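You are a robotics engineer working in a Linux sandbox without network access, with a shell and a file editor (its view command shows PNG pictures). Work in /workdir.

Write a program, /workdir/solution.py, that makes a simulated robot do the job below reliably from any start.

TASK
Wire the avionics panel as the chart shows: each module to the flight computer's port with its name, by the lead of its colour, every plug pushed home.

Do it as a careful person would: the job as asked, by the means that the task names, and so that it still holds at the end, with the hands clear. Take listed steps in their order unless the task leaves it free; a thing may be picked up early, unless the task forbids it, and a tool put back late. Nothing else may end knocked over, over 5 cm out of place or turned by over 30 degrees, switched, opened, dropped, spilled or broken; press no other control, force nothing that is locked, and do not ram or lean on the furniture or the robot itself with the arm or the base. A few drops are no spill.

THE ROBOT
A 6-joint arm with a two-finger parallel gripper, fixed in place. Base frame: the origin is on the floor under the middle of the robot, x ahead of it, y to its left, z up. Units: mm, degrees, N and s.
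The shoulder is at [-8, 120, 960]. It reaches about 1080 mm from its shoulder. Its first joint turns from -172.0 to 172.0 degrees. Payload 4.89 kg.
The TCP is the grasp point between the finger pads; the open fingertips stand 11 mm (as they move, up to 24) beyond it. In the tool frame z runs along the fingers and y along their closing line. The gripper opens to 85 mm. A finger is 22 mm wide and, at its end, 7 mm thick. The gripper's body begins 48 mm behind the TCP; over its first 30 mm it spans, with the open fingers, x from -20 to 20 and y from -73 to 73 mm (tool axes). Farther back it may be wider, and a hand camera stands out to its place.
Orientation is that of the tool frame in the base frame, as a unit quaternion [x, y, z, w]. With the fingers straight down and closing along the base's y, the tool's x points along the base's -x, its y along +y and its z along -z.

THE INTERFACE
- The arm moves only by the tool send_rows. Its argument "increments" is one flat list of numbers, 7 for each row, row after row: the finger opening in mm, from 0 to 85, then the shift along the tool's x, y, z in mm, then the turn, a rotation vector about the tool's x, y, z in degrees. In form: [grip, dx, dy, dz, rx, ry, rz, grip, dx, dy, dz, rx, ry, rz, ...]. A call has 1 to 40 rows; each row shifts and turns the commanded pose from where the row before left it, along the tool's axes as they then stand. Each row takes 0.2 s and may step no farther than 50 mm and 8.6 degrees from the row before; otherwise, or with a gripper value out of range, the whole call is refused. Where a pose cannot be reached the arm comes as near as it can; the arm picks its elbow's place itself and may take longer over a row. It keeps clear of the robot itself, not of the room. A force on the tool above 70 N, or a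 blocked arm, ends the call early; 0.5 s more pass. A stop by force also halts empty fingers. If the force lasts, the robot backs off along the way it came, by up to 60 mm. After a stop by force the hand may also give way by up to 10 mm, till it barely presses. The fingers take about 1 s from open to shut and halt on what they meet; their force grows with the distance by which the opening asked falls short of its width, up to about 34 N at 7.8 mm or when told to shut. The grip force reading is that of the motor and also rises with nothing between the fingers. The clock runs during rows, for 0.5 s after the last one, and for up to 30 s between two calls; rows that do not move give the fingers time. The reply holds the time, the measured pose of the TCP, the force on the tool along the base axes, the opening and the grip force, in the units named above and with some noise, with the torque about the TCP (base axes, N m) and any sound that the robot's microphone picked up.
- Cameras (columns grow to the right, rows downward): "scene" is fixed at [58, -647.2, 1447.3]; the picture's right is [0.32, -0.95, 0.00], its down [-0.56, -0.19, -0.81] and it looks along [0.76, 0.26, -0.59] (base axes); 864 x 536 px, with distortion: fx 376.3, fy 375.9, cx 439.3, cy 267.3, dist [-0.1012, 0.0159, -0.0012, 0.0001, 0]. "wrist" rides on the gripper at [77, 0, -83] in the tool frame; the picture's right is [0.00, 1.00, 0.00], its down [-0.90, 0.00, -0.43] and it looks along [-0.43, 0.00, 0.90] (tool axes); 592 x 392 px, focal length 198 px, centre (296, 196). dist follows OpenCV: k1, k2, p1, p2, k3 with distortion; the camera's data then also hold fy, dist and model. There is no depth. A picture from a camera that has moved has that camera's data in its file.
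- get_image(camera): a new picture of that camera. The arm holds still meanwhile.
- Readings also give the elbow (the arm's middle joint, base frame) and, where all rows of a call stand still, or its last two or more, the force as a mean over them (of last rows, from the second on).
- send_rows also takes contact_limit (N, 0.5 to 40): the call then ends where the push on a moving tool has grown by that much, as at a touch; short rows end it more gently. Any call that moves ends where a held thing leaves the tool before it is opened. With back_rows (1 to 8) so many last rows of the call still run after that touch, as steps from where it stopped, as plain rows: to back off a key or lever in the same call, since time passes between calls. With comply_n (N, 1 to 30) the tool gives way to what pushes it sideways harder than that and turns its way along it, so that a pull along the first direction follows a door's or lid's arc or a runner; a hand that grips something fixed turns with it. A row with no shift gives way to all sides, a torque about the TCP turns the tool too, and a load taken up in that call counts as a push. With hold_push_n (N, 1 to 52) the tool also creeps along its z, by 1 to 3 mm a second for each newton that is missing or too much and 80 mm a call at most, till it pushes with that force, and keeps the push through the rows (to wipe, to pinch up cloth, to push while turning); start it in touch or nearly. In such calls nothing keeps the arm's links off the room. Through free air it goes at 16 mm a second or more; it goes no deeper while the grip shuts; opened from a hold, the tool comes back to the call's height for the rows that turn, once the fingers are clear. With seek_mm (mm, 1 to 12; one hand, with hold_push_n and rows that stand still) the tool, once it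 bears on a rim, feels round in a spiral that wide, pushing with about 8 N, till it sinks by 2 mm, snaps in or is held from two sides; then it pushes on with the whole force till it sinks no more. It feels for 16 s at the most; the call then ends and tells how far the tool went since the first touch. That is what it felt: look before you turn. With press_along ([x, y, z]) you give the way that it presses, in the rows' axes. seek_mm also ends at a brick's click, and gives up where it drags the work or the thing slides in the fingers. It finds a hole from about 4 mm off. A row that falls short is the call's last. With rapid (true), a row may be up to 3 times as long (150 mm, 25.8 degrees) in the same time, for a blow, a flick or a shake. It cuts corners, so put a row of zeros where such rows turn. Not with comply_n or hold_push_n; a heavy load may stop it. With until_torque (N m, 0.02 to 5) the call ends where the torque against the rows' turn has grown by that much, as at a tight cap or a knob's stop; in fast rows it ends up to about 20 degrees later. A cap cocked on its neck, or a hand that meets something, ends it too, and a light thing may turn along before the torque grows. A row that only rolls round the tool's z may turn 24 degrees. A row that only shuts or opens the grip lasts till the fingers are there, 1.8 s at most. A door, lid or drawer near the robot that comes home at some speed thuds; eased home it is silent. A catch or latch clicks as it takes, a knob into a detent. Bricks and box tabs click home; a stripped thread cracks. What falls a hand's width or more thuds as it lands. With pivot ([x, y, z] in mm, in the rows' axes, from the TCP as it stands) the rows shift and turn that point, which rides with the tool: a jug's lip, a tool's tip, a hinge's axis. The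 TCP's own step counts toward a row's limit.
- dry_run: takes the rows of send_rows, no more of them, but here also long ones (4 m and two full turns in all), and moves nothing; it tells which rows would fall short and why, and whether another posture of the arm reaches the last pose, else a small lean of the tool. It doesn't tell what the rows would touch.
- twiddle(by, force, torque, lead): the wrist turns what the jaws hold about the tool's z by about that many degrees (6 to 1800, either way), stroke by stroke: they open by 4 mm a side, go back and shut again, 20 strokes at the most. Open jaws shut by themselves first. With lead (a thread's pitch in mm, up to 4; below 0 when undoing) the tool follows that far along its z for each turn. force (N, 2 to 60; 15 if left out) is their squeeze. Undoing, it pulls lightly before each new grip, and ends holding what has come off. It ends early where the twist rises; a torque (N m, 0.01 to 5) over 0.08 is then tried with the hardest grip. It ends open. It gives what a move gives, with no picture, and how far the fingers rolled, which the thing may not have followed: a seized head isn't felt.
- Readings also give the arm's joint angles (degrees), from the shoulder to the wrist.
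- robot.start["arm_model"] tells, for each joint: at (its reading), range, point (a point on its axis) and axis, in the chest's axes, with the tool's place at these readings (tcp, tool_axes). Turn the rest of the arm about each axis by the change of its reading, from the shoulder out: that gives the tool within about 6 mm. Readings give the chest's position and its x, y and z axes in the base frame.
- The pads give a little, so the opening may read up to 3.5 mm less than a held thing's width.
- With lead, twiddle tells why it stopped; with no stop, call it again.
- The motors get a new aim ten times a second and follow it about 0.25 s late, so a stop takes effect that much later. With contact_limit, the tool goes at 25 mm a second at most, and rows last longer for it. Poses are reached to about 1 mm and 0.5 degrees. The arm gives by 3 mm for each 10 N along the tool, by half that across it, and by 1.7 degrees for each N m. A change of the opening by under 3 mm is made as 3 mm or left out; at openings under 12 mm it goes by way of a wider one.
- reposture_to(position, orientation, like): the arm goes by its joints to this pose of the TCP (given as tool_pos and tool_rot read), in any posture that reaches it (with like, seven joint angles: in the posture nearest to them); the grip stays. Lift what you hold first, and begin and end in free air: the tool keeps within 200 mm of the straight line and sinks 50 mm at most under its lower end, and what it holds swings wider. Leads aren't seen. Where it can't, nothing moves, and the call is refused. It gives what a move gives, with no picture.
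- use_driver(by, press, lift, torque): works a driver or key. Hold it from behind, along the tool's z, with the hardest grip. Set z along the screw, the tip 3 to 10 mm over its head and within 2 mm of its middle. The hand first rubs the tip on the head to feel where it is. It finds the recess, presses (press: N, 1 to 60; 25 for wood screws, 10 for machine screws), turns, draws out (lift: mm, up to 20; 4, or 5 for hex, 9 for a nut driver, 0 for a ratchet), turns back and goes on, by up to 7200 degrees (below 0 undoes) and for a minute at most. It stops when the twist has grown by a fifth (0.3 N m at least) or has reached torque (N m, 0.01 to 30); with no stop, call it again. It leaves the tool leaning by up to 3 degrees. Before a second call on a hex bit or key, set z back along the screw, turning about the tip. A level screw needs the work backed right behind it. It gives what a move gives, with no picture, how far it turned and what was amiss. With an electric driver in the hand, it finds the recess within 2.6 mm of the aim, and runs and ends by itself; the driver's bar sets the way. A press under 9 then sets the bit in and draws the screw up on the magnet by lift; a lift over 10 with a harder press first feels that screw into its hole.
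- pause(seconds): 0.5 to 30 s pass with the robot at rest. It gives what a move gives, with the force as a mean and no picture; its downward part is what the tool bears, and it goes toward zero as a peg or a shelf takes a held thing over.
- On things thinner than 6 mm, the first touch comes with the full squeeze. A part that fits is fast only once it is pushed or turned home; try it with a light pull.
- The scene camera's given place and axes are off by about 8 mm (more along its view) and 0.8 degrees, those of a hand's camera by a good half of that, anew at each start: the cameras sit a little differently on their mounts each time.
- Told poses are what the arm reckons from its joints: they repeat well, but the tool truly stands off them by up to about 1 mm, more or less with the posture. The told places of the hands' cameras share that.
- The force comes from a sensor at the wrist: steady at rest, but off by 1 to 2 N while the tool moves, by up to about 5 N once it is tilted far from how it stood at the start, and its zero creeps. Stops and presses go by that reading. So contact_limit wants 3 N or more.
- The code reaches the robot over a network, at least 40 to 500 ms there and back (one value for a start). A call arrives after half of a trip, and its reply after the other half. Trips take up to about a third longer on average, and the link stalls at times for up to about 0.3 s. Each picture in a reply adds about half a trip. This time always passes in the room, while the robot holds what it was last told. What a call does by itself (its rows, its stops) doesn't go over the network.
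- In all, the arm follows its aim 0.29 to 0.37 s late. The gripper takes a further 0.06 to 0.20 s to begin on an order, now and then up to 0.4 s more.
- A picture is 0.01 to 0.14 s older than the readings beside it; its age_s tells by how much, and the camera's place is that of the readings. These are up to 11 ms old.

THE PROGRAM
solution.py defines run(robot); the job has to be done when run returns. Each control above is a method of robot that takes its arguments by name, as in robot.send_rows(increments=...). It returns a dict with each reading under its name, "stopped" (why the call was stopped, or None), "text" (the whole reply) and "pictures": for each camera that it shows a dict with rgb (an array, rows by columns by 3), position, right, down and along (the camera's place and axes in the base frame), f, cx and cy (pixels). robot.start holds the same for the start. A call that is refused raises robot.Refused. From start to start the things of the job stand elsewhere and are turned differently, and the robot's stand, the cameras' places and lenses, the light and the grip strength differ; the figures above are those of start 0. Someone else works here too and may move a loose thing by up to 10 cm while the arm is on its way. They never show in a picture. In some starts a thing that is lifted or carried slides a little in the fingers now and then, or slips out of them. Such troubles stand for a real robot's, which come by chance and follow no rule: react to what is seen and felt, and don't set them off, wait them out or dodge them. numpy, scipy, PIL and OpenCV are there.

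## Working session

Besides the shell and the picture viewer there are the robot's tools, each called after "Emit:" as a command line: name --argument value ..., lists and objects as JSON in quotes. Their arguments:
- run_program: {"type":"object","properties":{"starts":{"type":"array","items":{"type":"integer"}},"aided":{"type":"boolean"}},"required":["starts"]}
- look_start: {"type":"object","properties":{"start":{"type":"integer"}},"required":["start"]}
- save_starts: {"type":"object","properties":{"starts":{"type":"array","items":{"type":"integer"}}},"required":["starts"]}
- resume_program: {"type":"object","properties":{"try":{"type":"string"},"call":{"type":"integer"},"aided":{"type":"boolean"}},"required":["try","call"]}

Start 0 reads:
clock: 0.0
tool_pos: [359.2, 322.5, 1084.4]
tool_rot: [0.0, 1.0, -0.001, 0.0]
ft_force: [0.0, 0.0, 0.0]
torque: [0.0, 0.0, 0.0]
width: 85.1
grasp_force: 0.1
joint angles: [29.5, -9.3, 0.0, 107.1, 97.6, 90.1, 29.5]
elbow: [-2.8, -28.1, 1378.9]
chest position: [-0.0, 0.1, 959.9]
chest axes: [[1.0, 0.0, 0.0], [0.0, 1.0, 0.0], [0.0, 0.0, 1.0]]
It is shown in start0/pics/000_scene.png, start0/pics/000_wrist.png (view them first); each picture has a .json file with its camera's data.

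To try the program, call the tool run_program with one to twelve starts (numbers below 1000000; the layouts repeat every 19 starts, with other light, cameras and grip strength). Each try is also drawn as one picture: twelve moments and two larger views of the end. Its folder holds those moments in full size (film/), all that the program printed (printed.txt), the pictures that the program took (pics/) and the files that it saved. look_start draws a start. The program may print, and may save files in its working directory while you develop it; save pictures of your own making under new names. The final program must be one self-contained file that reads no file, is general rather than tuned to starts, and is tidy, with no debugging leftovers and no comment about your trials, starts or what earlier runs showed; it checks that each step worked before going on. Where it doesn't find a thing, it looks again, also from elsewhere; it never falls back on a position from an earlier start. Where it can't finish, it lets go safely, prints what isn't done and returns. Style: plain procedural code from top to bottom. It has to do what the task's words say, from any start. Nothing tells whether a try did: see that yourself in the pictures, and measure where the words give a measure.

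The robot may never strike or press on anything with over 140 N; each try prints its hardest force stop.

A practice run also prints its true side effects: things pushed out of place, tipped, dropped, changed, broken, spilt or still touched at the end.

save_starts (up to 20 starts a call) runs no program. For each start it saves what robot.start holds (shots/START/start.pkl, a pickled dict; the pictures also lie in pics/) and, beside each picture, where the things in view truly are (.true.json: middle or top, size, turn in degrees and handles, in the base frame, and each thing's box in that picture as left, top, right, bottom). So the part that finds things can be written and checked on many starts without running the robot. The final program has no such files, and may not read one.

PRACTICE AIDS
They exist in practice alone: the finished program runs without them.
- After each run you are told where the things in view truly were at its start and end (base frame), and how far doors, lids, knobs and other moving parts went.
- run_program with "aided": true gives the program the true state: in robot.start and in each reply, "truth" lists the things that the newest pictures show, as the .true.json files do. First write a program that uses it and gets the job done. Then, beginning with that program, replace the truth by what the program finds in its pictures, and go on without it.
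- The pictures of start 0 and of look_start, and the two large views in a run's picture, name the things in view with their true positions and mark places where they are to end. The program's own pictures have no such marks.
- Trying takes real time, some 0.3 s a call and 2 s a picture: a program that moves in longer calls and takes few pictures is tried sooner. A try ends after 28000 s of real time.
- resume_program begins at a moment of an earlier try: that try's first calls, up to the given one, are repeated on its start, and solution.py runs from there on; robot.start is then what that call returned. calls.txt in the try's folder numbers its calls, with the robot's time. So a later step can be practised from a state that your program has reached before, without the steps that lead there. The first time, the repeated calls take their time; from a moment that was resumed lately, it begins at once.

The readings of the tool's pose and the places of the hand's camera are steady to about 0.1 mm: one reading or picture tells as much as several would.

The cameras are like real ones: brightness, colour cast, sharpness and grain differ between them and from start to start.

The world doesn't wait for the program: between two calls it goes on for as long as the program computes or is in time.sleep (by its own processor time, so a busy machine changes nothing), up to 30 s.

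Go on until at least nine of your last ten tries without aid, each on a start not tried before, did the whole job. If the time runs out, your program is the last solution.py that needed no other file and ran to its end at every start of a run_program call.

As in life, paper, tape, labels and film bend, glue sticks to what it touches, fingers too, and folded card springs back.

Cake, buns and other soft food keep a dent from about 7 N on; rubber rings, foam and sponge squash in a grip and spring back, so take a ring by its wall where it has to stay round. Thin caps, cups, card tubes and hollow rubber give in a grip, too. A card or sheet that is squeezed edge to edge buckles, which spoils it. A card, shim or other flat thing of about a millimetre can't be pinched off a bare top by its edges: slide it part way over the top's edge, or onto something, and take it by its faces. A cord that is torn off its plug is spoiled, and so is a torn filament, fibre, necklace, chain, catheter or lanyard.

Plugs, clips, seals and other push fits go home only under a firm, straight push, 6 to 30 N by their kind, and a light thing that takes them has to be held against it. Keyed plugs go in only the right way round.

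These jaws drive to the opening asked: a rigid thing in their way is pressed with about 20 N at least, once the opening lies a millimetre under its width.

```bash
cd /workdir; ls -laR . | head -50; cat start0/pics/*.json; nproc; free -g; python3 -c "import cv2, scipy, numpy; print(cv2.__version__, scipy.__version__, numpy.__version__)"; pip list 2>/dev/null
```

```text
.:
total 16
drwxr-xr-x  4 agent agent 4096 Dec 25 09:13 .
drwxr-xr-x 22 root  root  4096 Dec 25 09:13 ..
drwxr-xr-x  2 agent agent 4096 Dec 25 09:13 pics
drwxr-xr-x  3 agent agent 4096 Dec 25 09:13 start0

./pics:
total 8
drwxr-xr-x 2 agent agent 4096 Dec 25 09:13 .
drwxr-xr-x 4 agent agent 4096 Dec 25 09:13 ..

./start0:
total 12
drwxr-xr-x 3 agent agent 4096 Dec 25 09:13 .
drwxr-xr-x 4 agent agent 4096 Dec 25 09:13 ..
drwxr-xr-x 2 agent agent 4096 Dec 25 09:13 pics

./start0/pics:
total 932
drwxr-xr-x 2 agent agent   4096 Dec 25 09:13 .
drwxr-xr-x 3 agent agent   4096 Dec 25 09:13 ..
-rw-r--r-- 1 agent agent    271 Jan  1  1970 000_scene.json
-rw-r--r-- 1 agent agent 646694 Jan  1  1970 000_scene.png
-rw-r--r-- 1 agent agent    195 Jan  1  1970 000_wrist.json
-rw-r--r-- 1 agent agent 290148 Jan  1  1970 000_wrist.png
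{"position": [58.0, -647.2, 1447.3], "right": [0.3225, -0.9466, 0.0], "down": [-0.56, -0.1908, -0.8062], "along": [0.7631, 0.26, -0.5916], "f": 376.3, "cx": 439.3, "cy": 267.3, "fy": 375.9, "dist": [-0.1012, 0.0159, -0.0012, 0.0001, 0], "model": "radial", "age_s": 0.049}{"position": [281.8, 323.0, 1166.8], "right": [0.0012, 1.0, -0.0021], "down": [0.9037, -0.0001, 0.4282], "along": [0.4282, -0.0025, -0.9037], "f": 198.5, "cx": 296.0, "cy": 196.0, "age_s": 0.029}2
               total        used        free      shared  buff/cache   available
Mem:               3           0           3           0           0           3
Swap:              0           0           0
4.12.0 1.16.1 2.3.5
```

View /workdir/start0/pics/000_scene.png

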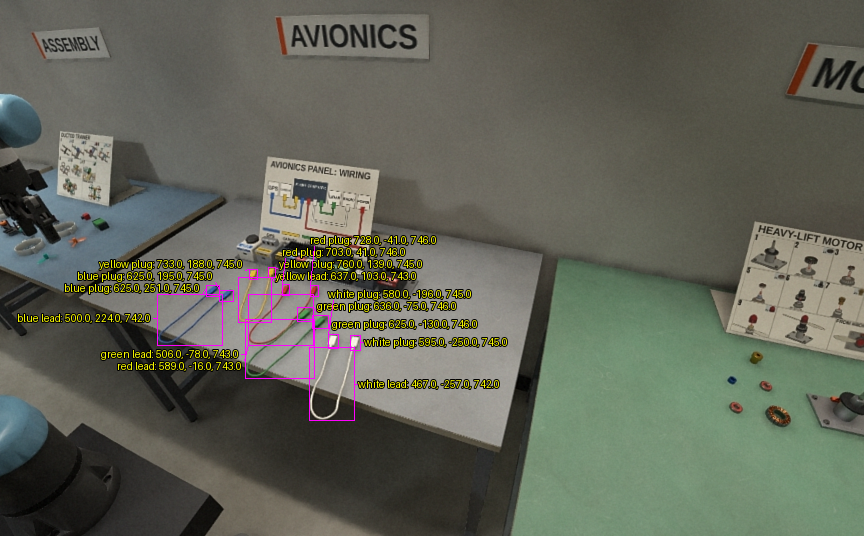

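View /workdir/start0/pics/000_wrist.png

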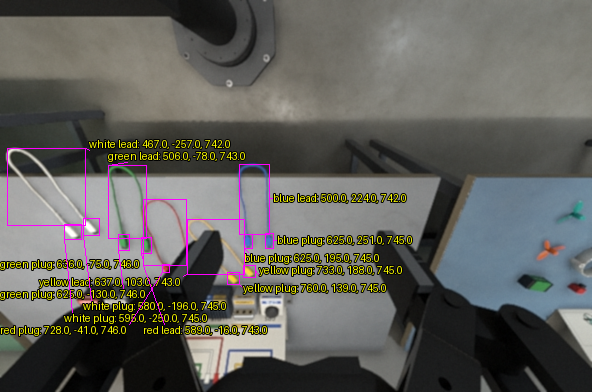

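Emit:
save_starts --starts '[0,1,2,3,4,5,6,7,8,9,10,11,12,13,14,15,16,17,18]'

```text
shots/0: start.pkl, pics/000_scene.true.json, pics/000_wrist.true.json
shots/1: start.pkl, pics/000_scene.true.json, pics/000_wrist.true.json
shots/2: start.pkl, pics/000_scene.true.json, pics/000_wrist.true.json
shots/3: start.pkl, pics/000_scene.true.json, pics/000_wrist.true.json
shots/4: start.pkl, pics/000_scene.true.json, pics/000_wrist.true.json
shots/5: start.pkl, pics/000_scene.true.json, pics/000_wrist.true.json
shots/6: start.pkl, pics/000_scene.true.json, pics/000_wrist.true.json
shots/7: start.pkl, pics/000_scene.true.json, pics/000_wrist.true.json
shots/8: start.pkl, pics/000_scene.true.json, pics/000_wrist.true.json
shots/9: start.pkl, pics/000_scene.true.json, pics/000_wrist.true.json
shots/10: start.pkl, pics/000_scene.true.json, pics/000_wrist.true.json
shots/11: start.pkl, pics/000_scene.true.json, pics/000_wrist.true.json
shots/12: start.pkl, pics/000_scene.true.json, pics/000_wrist.true.json
shots/13: start.pkl, pics/000_scene.true.json, pics/000_wrist.true.json
shots/14: start.pkl, pics/000_scene.true.json, pics/000_wrist.true.json
shots/15: start.pkl, pics/000_scene.true.json, pics/000_wrist.true.json
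shots/16: start.pkl, pics/000_scene.true.json, pics/000_wrist.true.json
shots/17: start.pkl, pics/000_scene.true.json, pics/000_wrist.true.json
shots/18: start.pkl, pics/000_scene.true.json, pics/000_wrist.true.json
```

```bash
cd /workdir; ls -R shots | head -30; ls pics | head; cat shots/0/*/*.true.json shots/0/*.true.json 2>/dev/null
```

```text
shots:
0
1
10
11
12
13
14
15
16
17
18
2
3
4
5
6
7
8
9

shots/0:
pics
start.pkl

shots/0/pics:
000_scene.json
000_scene.png
000_scene.true.json
000_wrist.json
{"time_s": 0.0, "things": [{"name": "blue lead", "centre": [500.0, 224.0, 742.0], "corners": [[424.0, 248.0, 742.0], [424.0, 203.0, 742.0], [599.0, 195.0, 745.0], [600.0, 251.0, 745.0]], "top_z": 745.0, "box": [157, 294, 222, 345]}, {"name": "blue plug", "centre": [625.0, 251.0, 745.0], "size": [17.0, 10.0, 39.0], "yaw": -91.0, "tilt": 90, "foot_top_z": [740.0, 750.0], "box": [206, 285, 219, 296]}, {"name": "blue plug", "centre": [625.0, 195.0, 745.0], "size": [17.0, 10.0, 39.0], "yaw": -91.0, "tilt": 90, "foot_top_z": [740.0, 750.0], "box": [219, 290, 233, 301]}, {"name": "yellow lead", "centre": [637.0, 103.0, 743.0], "corners": [[557.0, 82.0, 742.0], [577.0, 47.0, 742.0], [738.0, 127.0, 745.0], [710.0, 176.0, 745.0]], "top_z": 745.0, "box": [238, 277, 271, 322]}, {"name": "yellow plug", "centre": [733.0, 188.0, 745.0], "size": [17.0, 10.0, 39.0], "yaw": -61.0, "tilt": 90, "foot_top_z": [740.0, 750.0], "box": [249, 269, 257, 279]}, {"name": "yellow plug", "centre": [760.0, 139.0, 745.0], "size": [17.0, 10.0, 39.0], "yaw": -61.0, "tilt": 90, "foot_top_z": [740.0, 750.0], "box": [268, 267, 275, 277]}, {"name": "green lead", "centre": [506.0, -78.0, 743.0], "corners": [[425.0, -87.0, 742.0], [598.0, -125.0, 746.0], [609.0, -70.0, 746.0], [434.0, -46.0, 742.0]], "top_z":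 747.0, "box": [245, 319, 314, 378]}, {"name": "green plug", "centre": [636.0, -75.0, 746.0], "size": [16.0, 13.0, 43.0], "yaw": -101.0, "tilt": 90, "foot_top_z": [740.0, 753.0], "box": [297, 307, 313, 321]}, {"name": "green plug", "centre": [625.0, -130.0, 746.0], "size": [16.0, 13.0, 43.0], "yaw": -101.0, "tilt": 90, "foot_top_z": [740.0, 753.0], "box": [312, 315, 328, 328]}, {"name": "white lead", "centre": [467.0, -257.0, 742.0], "corners": [[388.0, -261.0, 738.0], [399.0, -302.0, 739.0], [570.0, -257.0, 745.0], [555.0, -203.0, 745.0]], "top_z": 745.0, "box": [309, 347, 354, 420]}, {"name": "white plug", "centre": [580.0, -196.0, 745.0], "size": [17.0, 10.0, 39.0], "yaw": -74.0, "tilt": 90, "foot_top_z": [740.0, 750.0], "box": [328, 334, 338, 348]}, {"name": "white plug", "centre": [595.0, -250.0, 745.0], "size": [17.0, 10.0, 39.0], "yaw": -74.0, "tilt": 90, "foot_top_z": [740.0, 750.0], "box": [350, 335, 360, 350]}, {"name": "red lead", "centre": [589.0, -16.0, 743.0], "corners": [[510.0, 13.0, 742.0], [516.0, -40.0, 742.0], [703.0, -49.0, 746.0], [679.0, 34.0, 746.0]], "top_z": 746.0, "box": [248, 294, 313, 345]}, {"name": "red plug", "centre": [703.0, 41.0, 746.0], "size": [13.0, 12.0, 40.0], "yaw": -73.0, "tilt": 90, "foot_top_z": [740.0, 752.0], "box": [282, 284, 289, 295]}, {"name": "red plug", "centre": [728.0, -41.0, 746.0], "size": [13.0, 12.0, 40.0], "yaw": -73.0, "tilt": 90, "foot_top_z": [740.0, 752.0], "box": [310, 285, 318, 296]}]}{"time_s": 0.0, "things": [{"name": "blue lead", "centre": [500.0, 224.0, 742.0], "corners": [[424.0, 248.0, 742.0], [424.0, 203.0, 742.0], [599.0, 195.0, 745.0], [600.0, 251.0, 745.0]], "top_z": 745.0, "box": [239, 164, 269, 234]}, {"name": "blue plug", "centre": [625.0, 251.0, 745.0], "size": [17.0, 10.0, 39.0], "yaw": -91.0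, "tilt": 90, "foot_top_z": [740.0, 750.0], "box": [265, 233, 273, 248]}, {"name": "blue plug", "centre": [625.0, 195.0, 745.0], "size": [17.0, 10.0, 39.0], "yaw": -91.0, "tilt": 90, "foot_top_z": [740.0, 750.0], "box": [244, 234, 252, 248]}, {"name": "yellow lead", "centre": [637.0, 103.0, 743.0], "corners": [[557.0, 82.0, 742.0], [577.0, 47.0, 742.0], [738.0, 127.0, 745.0], [710.0, 176.0, 745.0]], "top_z": 745.0, "box": [187, 219, 244, 274]}, {"name": "yellow plug", "centre": [733.0, 188.0, 745.0], "size": [17.0, 10.0, 39.0], "yaw": -61.0, "tilt": 90, "foot_top_z": [740.0, 750.0], "box": [243, 265, 255, 277]}, {"name": "yellow plug", "centre": [760.0, 139.0, 745.0], "size": [17.0, 10.0, 39.0], "yaw": -61.0, "tilt": 90, "foot_top_z": [740.0, 750.0], "box": [227, 272, 239, 284]}, {"name": "green lead", "centre": [506.0, -78.0, 743.0], "corners": [[425.0, -87.0, 742.0], [598.0, -125.0, 746.0], [609.0, -70.0, 746.0], [434.0, -46.0, 742.0]], "top_z": 747.0, "box": [108, 165, 146, 238]}, {"name": "green plug", "centre": [636.0, -75.0, 746.0], "size": [16.0, 13.0, 43.0], "yaw": -101.0, "tilt": 90, "foot_top_z": [740.0, 753.0], "box": [141, 237, 151, 253]}, {"name": "green plug", "centre": [625.0, -130.0, 746.0], "size": [16.0, 13.0, 43.0], "yaw": -101.0, "tilt": 90, "foot_top_z": [740.0, 753.0], "box": [118, 234, 129, 250]}, {"name": "white lead", "centre": [467.0, -257.0, 742.0], "corners": [[388.0, -261.0, 738.0], [399.0, -302.0, 739.0], [570.0, -257.0, 745.0], [555.0, -203.0, 745.0]], "top_z": 745.0, "box": [7, 148, 85, 225]}, {"name": "white plug", "centre": [580.0, -196.0, 745.0], "size": [17.0, 10.0, 39.0], "yaw": -74.0, "tilt": 90, "foot_top_z": [740.0, 750.0], "box": [83, 218, 99, 235]}, {"name": "white plug", "centre": [595.0, -250.0, 745.0], "size": [17.0, 10.0, 39.0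], "yaw": -74.0, "tilt": 90, "foot_top_z": [740.0, 750.0], "box": [64, 224, 81, 239]}, {"name": "red lead", "centre": [589.0, -16.0, 743.0], "corners": [[510.0, 13.0, 742.0], [516.0, -40.0, 742.0], [703.0, -49.0, 746.0], [679.0, 34.0, 746.0]], "top_z": 746.0, "box": [143, 199, 186, 265]}, {"name": "red plug", "centre": [703.0, 41.0, 746.0], "size": [13.0, 12.0, 40.0], "yaw": -73.0, "tilt": 90, "foot_top_z": [740.0, 752.0]}, {"name": "red plug", "centre": [728.0, -41.0, 746.0], "size": [13.0, 12.0, 40.0], "yaw": -73.0, "tilt": 90, "foot_top_z": [740.0, 752.0], "box": [162, 264, 169, 272]}]}
```

```bash
cd /workdir; python3 -c "
import pickle, json
s=pickle.load(open('shots/0/start.pkl','rb'))
for k,v in s.items():
    if k=='pictures':
        for c,p in v.items():
            print(c,{a:(b if a!='rgb' else b.shape) for a,b in p.items()})
    else: print(k,v)
print()
for i in range(19):
    s=pickle.load(open(f'shots/{i}/start.pkl','rb'))
    print(i,s['tool_pos'],s['tool_rot'],s['chest position'] if 'chest position' in s else '', s['pictures']['wrist']['f'], s['pictures']['scene']['position'],s['pictures']['wrist']['position'])
    t=json.load(open(f'shots/{i}/pics/000_scene.true.json'))
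    print('   ',[(x['name'].split()[0],x['centre'],x['yaw'],x['size']) for x in t['things'] if 'plug' in x['name']][::2])
"
python3 -c "
import cv2,numpy as np
ims=[cv2.imread(f'/workdir/shots/{i}/pics/000_scene.png') for i in range(6)]
cv2.imwrite('/tmp/m.png',np.vstack([np.hstack(ims[i:i+2]) for i in (0,2,4)]))
a=ims[0][140:320,220:440]
cv2.imwrite('/tmp/z.png',cv2.resize(a,None,fx=6,fy=6,interpolation=cv2.INTER_CUBIC))
"
```

```text
stopped None
text clock: 0.0
tool_pos: [359.2, 322.5, 1084.4]
tool_rot: [0.0, 1.0, -0.001, 0.0]
ft_force: [0.0, 0.0, 0.0]
torque: [0.0, 0.0, 0.0]
width: 85.1
grasp_force: 0.1
joint angles: [29.5, -9.3, 0.0, 107.1, 97.6, 90.1, 29.5]
elbow: [-2.8, -28.1, 1378.9]
chest position: [-0.0, 0.1, 959.9]
chest axes: [[1.0, 0.0, 0.0], [0.0, 1.0, 0.0], [0.0, 0.0, 1.0]]
clock 0.0
tool_pos [359.2, 322.5, 1084.4]
tool_rot [0.0, 1.0, -0.001, 0.0]
ft_force [0.0, 0.0, 0.0]
torque [0.0, 0.0, 0.0]
width 85.1
grasp_force 0.1
joint angles [29.5, -9.3, 0.0, 107.1, 97.6, 90.1, 29.5]
elbow [-2.8, -28.1, 1378.9]
chest position [-0.0, 0.1, 959.9]
chest axes [[1.0, 0.0, 0.0], [0.0, 1.0, 0.0], [0.0, 0.0, 1.0]]
scene {'position': array([  58. , -647.2, 1447.3]), 'right': array([ 0.3225, -0.9466,  0.    ]), 'down': array([-0.56  , -0.1908, -0.8062]), 'along': array([ 0.7631,  0.26  , -0.5916]), 'f': 376.3, 'cx': 439.3, 'cy': 267.3, 'fy': 375.9, 'dist': array([-1.012e-01,  1.590e-02, -1.200e-03,  1.000e-04,  0.000e+00]), 'model': 'radial', 'age_s': 0.049, 'rgb': (536, 864, 3)}
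wrist {'position': array([ 281.8,  323. , 1166.8]), 'right': array([ 0.0012,  1.    , -0.0021]), 'down': array([ 9.037e-01, -1.000e-04,  4.282e-01]), 'along': array([ 0.4282, -0.0025, -0.9037]), 'f': 198.5, 'cx': 296.0, 'cy': 196.0, 'age_s': 0.029, 'rgb': (392, 592, 3)}
arm_model {'at': [29.45, -9.34, 0.0, 107.07, 97.64, 90.08, 29.49], 'range': [[-170.0, 170.0], [-95.0, 112.0], [0.0, 0.0], [2.0, 164.0], [-66.0, 273.0], [-170.0, 170.0], [-175.0, 175.0]], 'point': [[60.0, 0.0, 0.0], [-7.9, 120.2, 0.0], [-7.9, 120.2, 0.0], [-3.5, -27.8, 419.4], [334.8, 163.2, 366.6], [272.3, 273.8, 366.6], [359.3, 322.8, 266.5]], 'axis': [[0.0, 0.0, 1.0], [-0.4917, 0.8708, 0.0], [0.0, 0.0, 0.0], [-0.4917, 0.8708, 0.0], [0.4917, -0.8708, 0.0], [-0.8708, -0.4917, 0.0015], [-0.0007, -0.0019, -1.0]], 'slides': [False, False, False, False, False, False, False], 'tcp': [359.2, 322.5, 124.4], 'tool_axes': [[-1.0, 0.0006, 0.0007], [0.0006, 1.0, -0.0019], [-0.0007, -0.0019, -1.0]]}

0 [359.2, 322.5, 1084.4] [0.0, 1.0, -0.001, 0.0] [-0.0, 0.1, 959.9] 198.5 [  58.  -647.2 1447.3] [ 281.8  323.  1166.8]
    [('blue', [625.0, 251.0, 745.0], -91.0, [17.0, 10.0, 39.0]), ('yellow', [733.0, 188.0, 745.0], -61.0, [17.0, 10.0, 39.0]), ('green', [636.0, -75.0, 746.0], -101.0, [16.0, 13.0, 43.0]), ('white', [580.0, -196.0, 745.0], -74.0, [17.0, 10.0, 39.0]), ('red', [703.0, 41.0, 746.0], -73.0, [13.0, 12.0, 40.0])]
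1 [529.1, 185.0, 1039.8] [0.0, 1.0, 0.0, 0.001] [0.1, -0.1, 960.1] 198.5 [ 405.2 -493.6 1286.3] [ 452.7  186.2 1121.9]
    [('blue', [701.0, 277.0, 745.0], -114.0, [17.0, 10.0, 39.0]), ('yellow', [743.0, 219.0, 745.0], -91.0, [17.0, 10.0, 39.0]), ('green', [676.0, -28.0, 746.0], -100.0, [16.0, 13.0, 43.0]), ('white', [713.0, -230.0, 745.0], -92.0, [17.0, 10.0, 39.0]), ('red', [753.0, 10.0, 746.0], -90.0, [13.0, 12.0, 40.0])]
2 [464.8, -222.0, 1075.4] [-0.002, 1.0, -0.002, -0.002] [-0.1, -0.1, 960.1] 198.5 [  58.8  647.4 1447.8] [ 389.  -222.4 1158.1]
    [('blue', [834.0, 412.0, 745.0], -65.0, [17.0, 10.0, 39.0]), ('yellow', [739.0, 276.0, 745.0], -87.0, [17.0, 10.0, 39.0]), ('green', [796.0, 52.0, 746.0], -91.0, [16.0, 13.0, 43.0]), ('white', [815.0, -125.0, 745.0], -72.0, [17.0, 10.0, 39.0]), ('red', [816.0, 180.0, 746.0], -96.0, [13.0, 12.0, 40.0])]
3 [409.5, -192.8, 1066.5] [0.0, 1.0, -0.002, -0.001] [0.1, -0.2, 959.8] 198.5 [ 225.8  643.8 1286.6] [ 332.9 -191.1 1148.7]
    [('blue', [762.0, 340.0, 745.0], -109.0, [17.0, 10.0, 39.0]), ('yellow', [847.0, 266.0, 745.0], -103.0, [17.0, 10.0, 39.0]), ('green', [793.0, -98.0, 746.0], -76.0, [16.0, 13.0, 43.0]), ('white', [720.0, -168.0, 745.0], -87.0, [17.0, 10.0, 39.0]), ('red', [824.0, 62.0, 746.0], -109.0, [13.0, 12.0, 40.0])]
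4 [443.6, 257.9, 1079.6] [0.0, 1.0, 0.0, 0.0] [-0.0, -0.0, 960.1] 198.5 [ 228.3 -496.9 1287.1] [ 366.3  258.6 1161.9]
    [('blue', [571.0, 412.0, 745.0], -89.0, [17.0, 10.0, 39.0]), ('yellow', [669.0, 301.0, 745.0], -65.0, [17.0, 10.0, 39.0]), ('green', [651.0, -3.0, 746.0], -67.0, [16.0, 13.0, 43.0]), ('white', [536.0, -78.0, 745.0], -52.0, [17.0, 10.0, 39.0]), ('red', [675.0, 197.0, 746.0], -95.0, [13.0, 12.0, 40.0])]
5 [536.9, -232.4, 1082.5] [-0.001, 1.0, -0.001, 0.0] [0.1, 0.0, 960.1] 198.5 [ 221.2 -641.7 1287.3] [ 461.  -231.5 1161.3]
    [('blue', [606.0, 390.0, 745.0], -107.0, [17.0, 10.0, 39.0]), ('yellow', [735.0, 288.0, 745.0], -107.0, [17.0, 10.0, 39.0]), ('green', [743.0, 10.0, 746.0], -109.0, [16.0, 13.0, 43.0]), ('white', [646.0, 13.0, 745.0], -105.0, [17.0, 10.0, 39.0]), ('red', [680.0, 185.0, 746.0], -75.0, [13.0, 12.0, 40.0])]
6 [456.9, 456.9, 1046.7] [0.0, 1.0, 0.0, 0.0] [-0.1, -0.0, 959.9] 198.5 [ 404.6 -492.8 1286.6] [ 379.   456.6 1129. ]
    [('blue', [665.0, 347.0, 745.0], -88.0, [17.0, 10.0, 39.0]), ('yellow', [761.0, 269.0, 745.0], -101.0, [17.0, 10.0, 39.0]), ('green', [785.0, -44.0, 746.0], -92.0, [16.0, 13.0, 43.0]), ('white', [644.0, -97.0, 745.0], -64.0, [17.0, 10.0, 39.0]), ('red', [748.0, 115.0, 746.0], -106.0, [13.0, 12.0, 40.0])]
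7 [442.3, 240.8, 1121.8] [0.0, 1.0, 0.0, 0.001] [0.0, 0.1, 959.9] 198.5 [ 223.1 -491.7 1287.1] [ 365.8  241.3 1204.4]
    [('blue', [807.0, 391.0, 745.0], -117.0, [17.0, 10.0, 39.0]), ('yellow', [821.0, 265.0, 745.0], -64.0, [17.0, 10.0, 39.0]), ('green', [843.0, -39.0, 746.0], -98.0, [16.0, 13.0, 43.0]), ('white', [694.0, -91.0, 745.0], -90.0, [17.0, 10.0, 39.0]), ('red', [807.0, 113.0, 746.0], -95.0, [13.0, 12.0, 40.0])]
8 [501.1, 319.3, 1071.2] [-0.001, 1.0, 0.001, 0.0] [-0.1, -0.0, 960.1] 198.5 [  58.   644.4 1288.8] [ 424.5  320.1 1153.5]
    [('blue', [770.0, 424.0, 745.0], -94.0, [17.0, 10.0, 39.0]), ('yellow', [770.0, 319.0, 745.0], -117.0, [17.0, 10.0, 39.0]), ('green', [808.0, 49.0, 746.0], -90.0, [16.0, 13.0, 43.0]), ('white', [756.0, -137.0, 745.0], -62.0, [17.0, 10.0, 39.0]), ('red', [725.0, 169.0, 746.0], -69.0, [13.0, 12.0, 40.0])]
9 [418.7, -299.0, 1027.2] [0.0, 1.0, 0.0, 0.0] [0.1, 0.0, 960.0] 198.5 [ 225.8  643.2 1287.2] [ 340.8 -299.  1109.2]
    [('blue', [659.0, 276.0, 745.0], -113.0, [17.0, 10.0, 39.0]), ('yellow', [738.0, 163.0, 745.0], -87.0, [17.0, 10.0, 39.0]), ('green', [737.0, -170.0, 746.0], -111.0, [16.0, 13.0, 43.0]), ('white', [629.0, -215.0, 745.0], -92.0, [17.0, 10.0, 39.0]), ('red', [688.0, 23.0, 746.0], -53.0, [13.0, 12.0, 40.0])]
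10 [431.9, 193.1, 1053.5] [0.0, 1.0, 0.001, 0.001] [0.1, -0.1, 959.8] 198.5 [  57.9 -648.  1446.1] [ 354.2  193.4 1135.6]
    [('blue', [904.0, 376.0, 745.0], -116.0, [17.0, 10.0, 39.0]), ('yellow', [838.0, 208.0, 745.0], -85.0, [17.0, 10.0, 39.0]), ('green', [813.0, -56.0, 746.0], -64.0, [16.0, 13.0, 43.0]), ('white', [799.0, -176.0, 745.0], -106.0, [17.0, 10.0, 39.0]), ('red', [904.0, 109.0, 746.0], -103.0, [13.0, 12.0, 40.0])]
11 [621.4, -103.2, 1032.5] [0.0, 1.0, 0.0, 0.0] [-0.1, 0.0, 960.0] 198.5 [ 407.9  647.4 1446.4] [ 545.5 -103.  1114.8]
    [('blue', [790.0, 386.0, 745.0], -94.0, [17.0, 10.0, 39.0]), ('yellow', [844.0, 313.0, 745.0], -96.0, [17.0, 10.0, 39.0]), ('green', [837.0, 62.0, 746.0], -89.0, [16.0, 13.0, 43.0]), ('white', [854.0, -130.0, 745.0], -117.0, [17.0, 10.0, 39.0]), ('red', [910.0, 192.0, 746.0], -117.0, [13.0, 12.0, 40.0])]
12 [451.3, -158.3, 1089.4] [-0.001, 1.0, 0.0, 0.0] [-0.0, 0.0, 960.1] 198.5 [  59.3  497.5 1448.7] [ 375.4 -157.7 1171.9]
    [('blue', [875.0, 300.0, 745.0], -101.0, [17.0, 10.0, 39.0]), ('yellow', [844.0, 156.0, 745.0], -58.0, [17.0, 10.0, 39.0]), ('green', [859.0, -86.0, 746.0], -95.0, [16.0, 13.0, 43.0]), ('white', [847.0, -189.0, 745.0], -74.0, [17.0, 10.0, 39.0]), ('red', [797.0, 61.0, 746.0], -58.0, [13.0, 12.0, 40.0])]
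13 [484.1, 244.9, 1035.4] [0.0, 1.0, 0.0, 0.0] [0.1, 0.0, 959.9] 198.5 [ 222.5 -640.2 1289.7] [ 406.7  246.  1117.6]
    [('blue', [805.0, 410.0, 745.0], -121.0, [17.0, 10.0, 39.0]), ('yellow', [786.0, 291.0, 745.0], -80.0, [17.0, 10.0, 39.0]), ('green', [786.0, 21.0, 746.0], -78.0, [16.0, 13.0, 43.0]), ('white', [715.0, -120.0, 745.0], -71.0, [17.0, 10.0, 39.0]), ('red', [766.0, 150.0, 746.0], -62.0, [13.0, 12.0, 40.0])]
14 [617.6, 80.6, 1106.0] [-0.001, 1.0, 0.0, -0.001] [0.1, 0.0, 960.0] 198.5 [  59.4 -497.7 1288.6] [ 540.    79.8 1188.7]
    [('blue', [817.0, 320.0, 745.0], -107.0, [17.0, 10.0, 39.0]), ('yellow', [854.0, 215.0, 745.0], -127.0, [17.0, 10.0, 39.0]), ('green', [839.0, -83.0, 746.0], -97.0, [16.0, 13.0, 43.0]), ('white', [764.0, -218.0, 745.0], -96.0, [17.0, 10.0, 39.0]), ('red', [798.0, 25.0, 746.0], -105.0, [13.0, 12.0, 40.0])]
15 [556.0, -87.5, 1123.3] [0.0, 1.0, -0.001, -0.001] [-0.1, 0.1, 960.0] 198.5 [ 222.4  641.4 1287.1] [ 480.6  -87.4 1205.6]
    [('blue', [823.0, 329.0, 745.0], -110.0, [17.0, 10.0, 39.0]), ('yellow', [827.0, 215.0, 745.0], -84.0, [17.0, 10.0, 39.0]), ('green', [814.0, -94.0, 746.0], -89.0, [16.0, 13.0, 43.0]), ('white', [798.0, -213.0, 745.0], -76.0, [17.0, 10.0, 39.0]), ('red', [794.0, 80.0, 746.0], -86.0, [13.0, 12.0, 40.0])]
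16 [531.5, 25.5, 1099.3] [0.0, 1.0, 0.0, 0.0] [0.1, -0.1, 960.0] 198.5 [ 405.   643.2 1286.5] [ 453.6   25.6 1181.5]
    [('blue', [793.0, 409.0, 745.0], -118.0, [17.0, 10.0, 39.0]), ('yellow', [726.0, 285.0, 745.0], -93.0, [17.0, 10.0, 39.0]), ('green', [704.0, -4.0, 746.0], -88.0, [16.0, 13.0, 43.0]), ('white', [807.0, -121.0, 745.0], -111.0, [17.0, 10.0, 39.0]), ('red', [783.0, 153.0, 746.0], -107.0, [13.0, 12.0, 40.0])]
17 [547.9, 65.8, 1071.7] [0.0, 1.0, 0.0, 0.0] [-0.0, -0.0, 960.2] 198.5 [ 398.4 -641.2 1287.2] [ 470.9   65.  1154. ]
    [('blue', [895.0, 390.0, 745.0], -84.0, [17.0, 10.0, 39.0]), ('yellow', [856.0, 212.0, 745.0], -96.0, [17.0, 10.0, 39.0]), ('green', [802.0, -26.0, 746.0], -91.0, [16.0, 13.0, 43.0]), ('white', [773.0, -138.0, 745.0], -74.0, [17.0, 10.0, 39.0]), ('red', [905.0, 107.0, 746.0], -102.0, [13.0, 12.0, 40.0])]
18 [559.9, -30.4, 1116.9] [-0.001, 1.0, 0.0, 0.0] [-0.0, -0.1, 960.0] 198.5 [  56.2  494.7 1446. ] [ 482.2  -30.5 1199. ]
    [('blue', [724.0, 360.0, 745.0], -98.0, [17.0, 10.0, 39.0]), ('yellow', [787.0, 260.0, 745.0], -73.0, [17.0, 10.0, 39.0]), ('green', [733.0, -81.0, 746.0], -70.0, [16.0, 13.0, 43.0]), ('white', [757.0, -209.0, 745.0], -60.0, [17.0, 10.0, 39.0]), ('red', [728.0, 101.0, 746.0], -120.0, [13.0, 12.0, 40.0])]
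```

View /tmp/m.png

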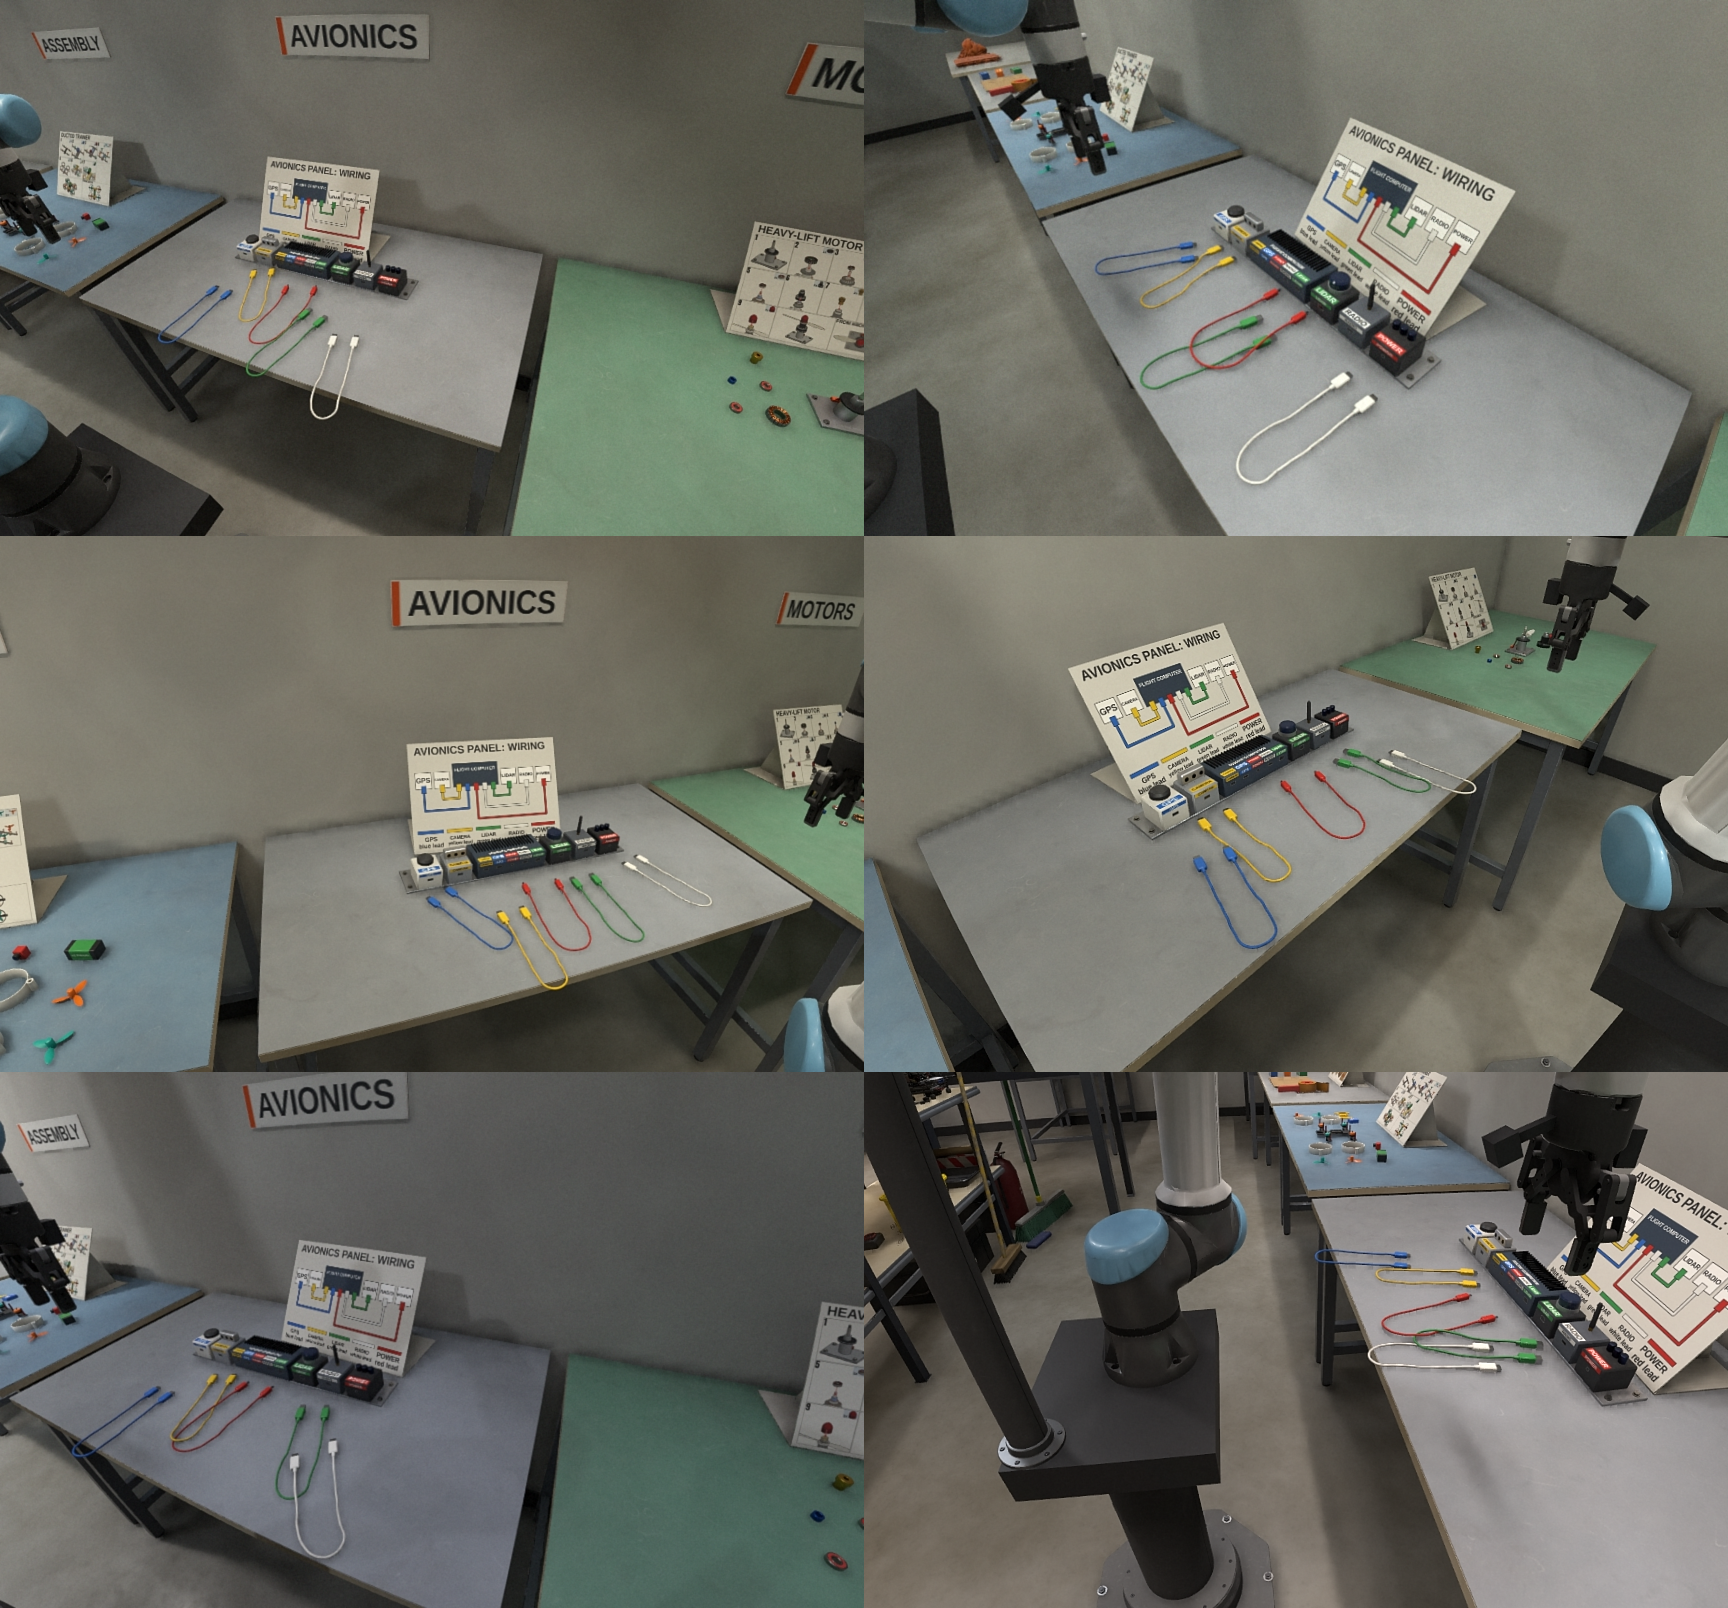

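View /tmp/z.png

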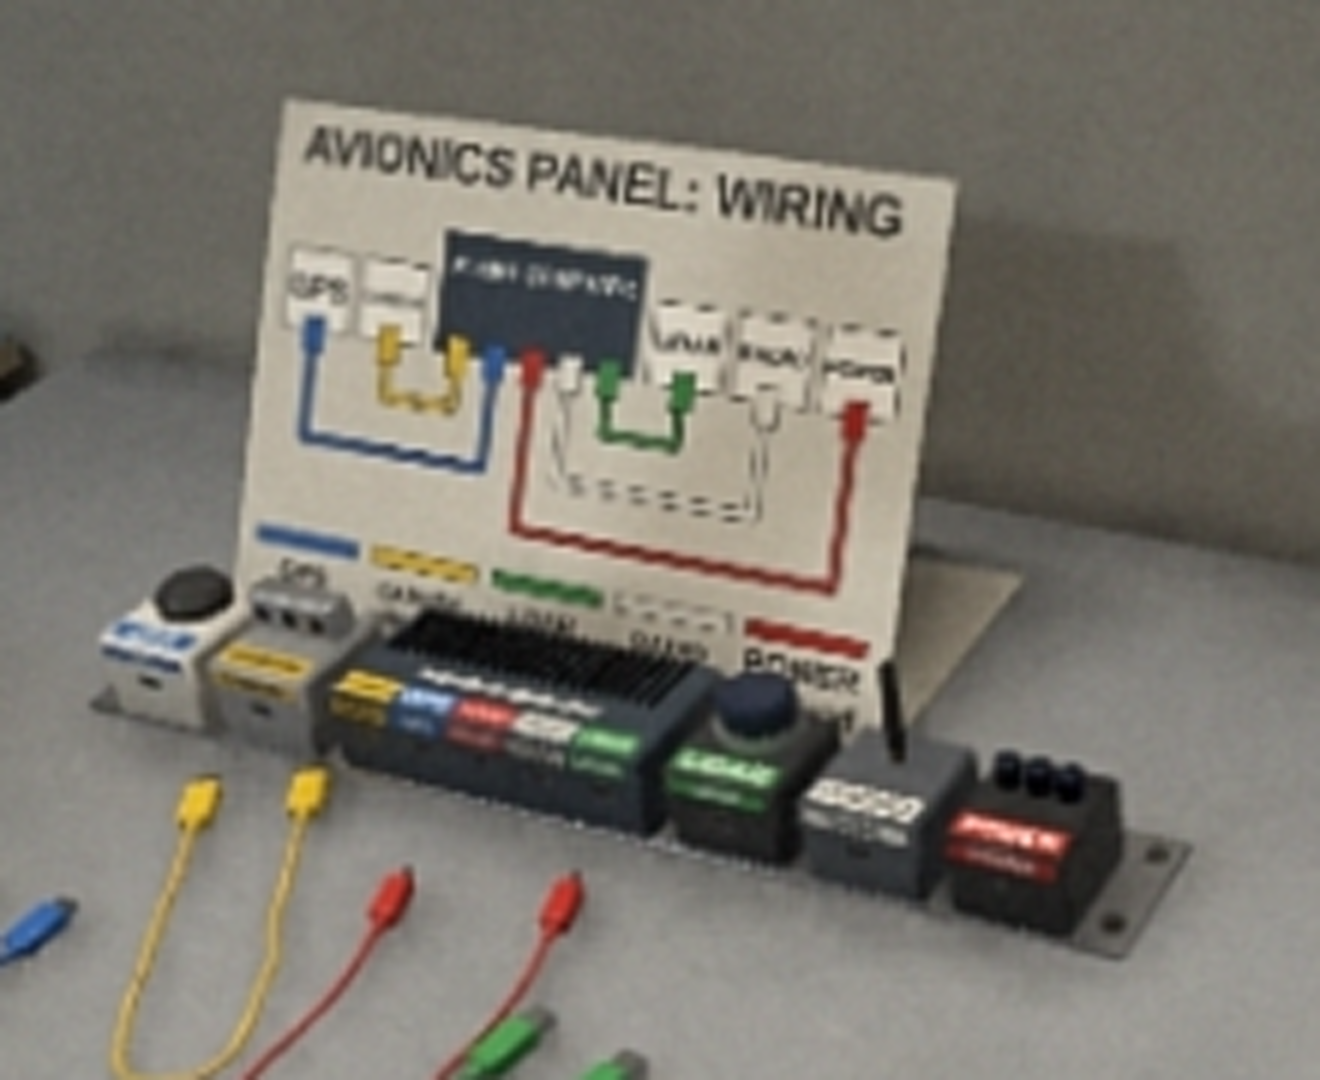

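```bash
cd /workdir; cat > /tmp/ortho.py <<'E'
import pickle, json, cv2, numpy as np
def proj(p,P):
    d=P-p['position']; R=np.array([p['right'],p['down'],p['along']])
    c=d@R.T; x=c[...,0]/c[...,2]; y=c[...,1]/c[...,2]
    if 'dist' in p:
        k1,k2,p1,p2,k3=p['dist']; r2=x*x+y*y; g=1+k1*r2+k2*r2**2+k3*r2**3
        x,y=x*g+2*p1*x*y+p2*(r2+2*x*x), y*g+p1*(r2+2*y*y)+2*p2*x*y
    return np.stack([p['f']*x+p['cx'],p.get('fy',p['f'])*y+p['cy']],-1)
if __name__=='__main__':
  out=[]
  for i in range(19):
    s=pickle.load(open(f'shots/{i}/start.pkl','rb')); p=s['pictures']['scene']
    X,Y=np.meshgrid(np.arange(1100,380,-1.5),np.arange(520,-380,-1.5),indexing='ij')
    uv=proj(p,np.stack([X,Y,0*X+745],-1)).astype(np.float32)
    im=cv2.remap(p['rgb'],uv[...,0],uv[...,1],cv2.INTER_CUBIC)[...,::-1].copy()
    cv2.putText(im,str(i),(5,25),0,1,(0,255,255),2)
    out.append(im)
  out.append(out[0]*0)
  cv2.imwrite('/tmp/m1.png',np.vstack([np.hstack(out[i:i+3]) for i in (0,3,6)]))
  cv2.imwrite('/tmp/m2.png',np.vstack([np.hstack(out[i:i+3]) for i in (9,12,15)]))
E
python3 /tmp/ortho.py
```

```text
(no output)
```

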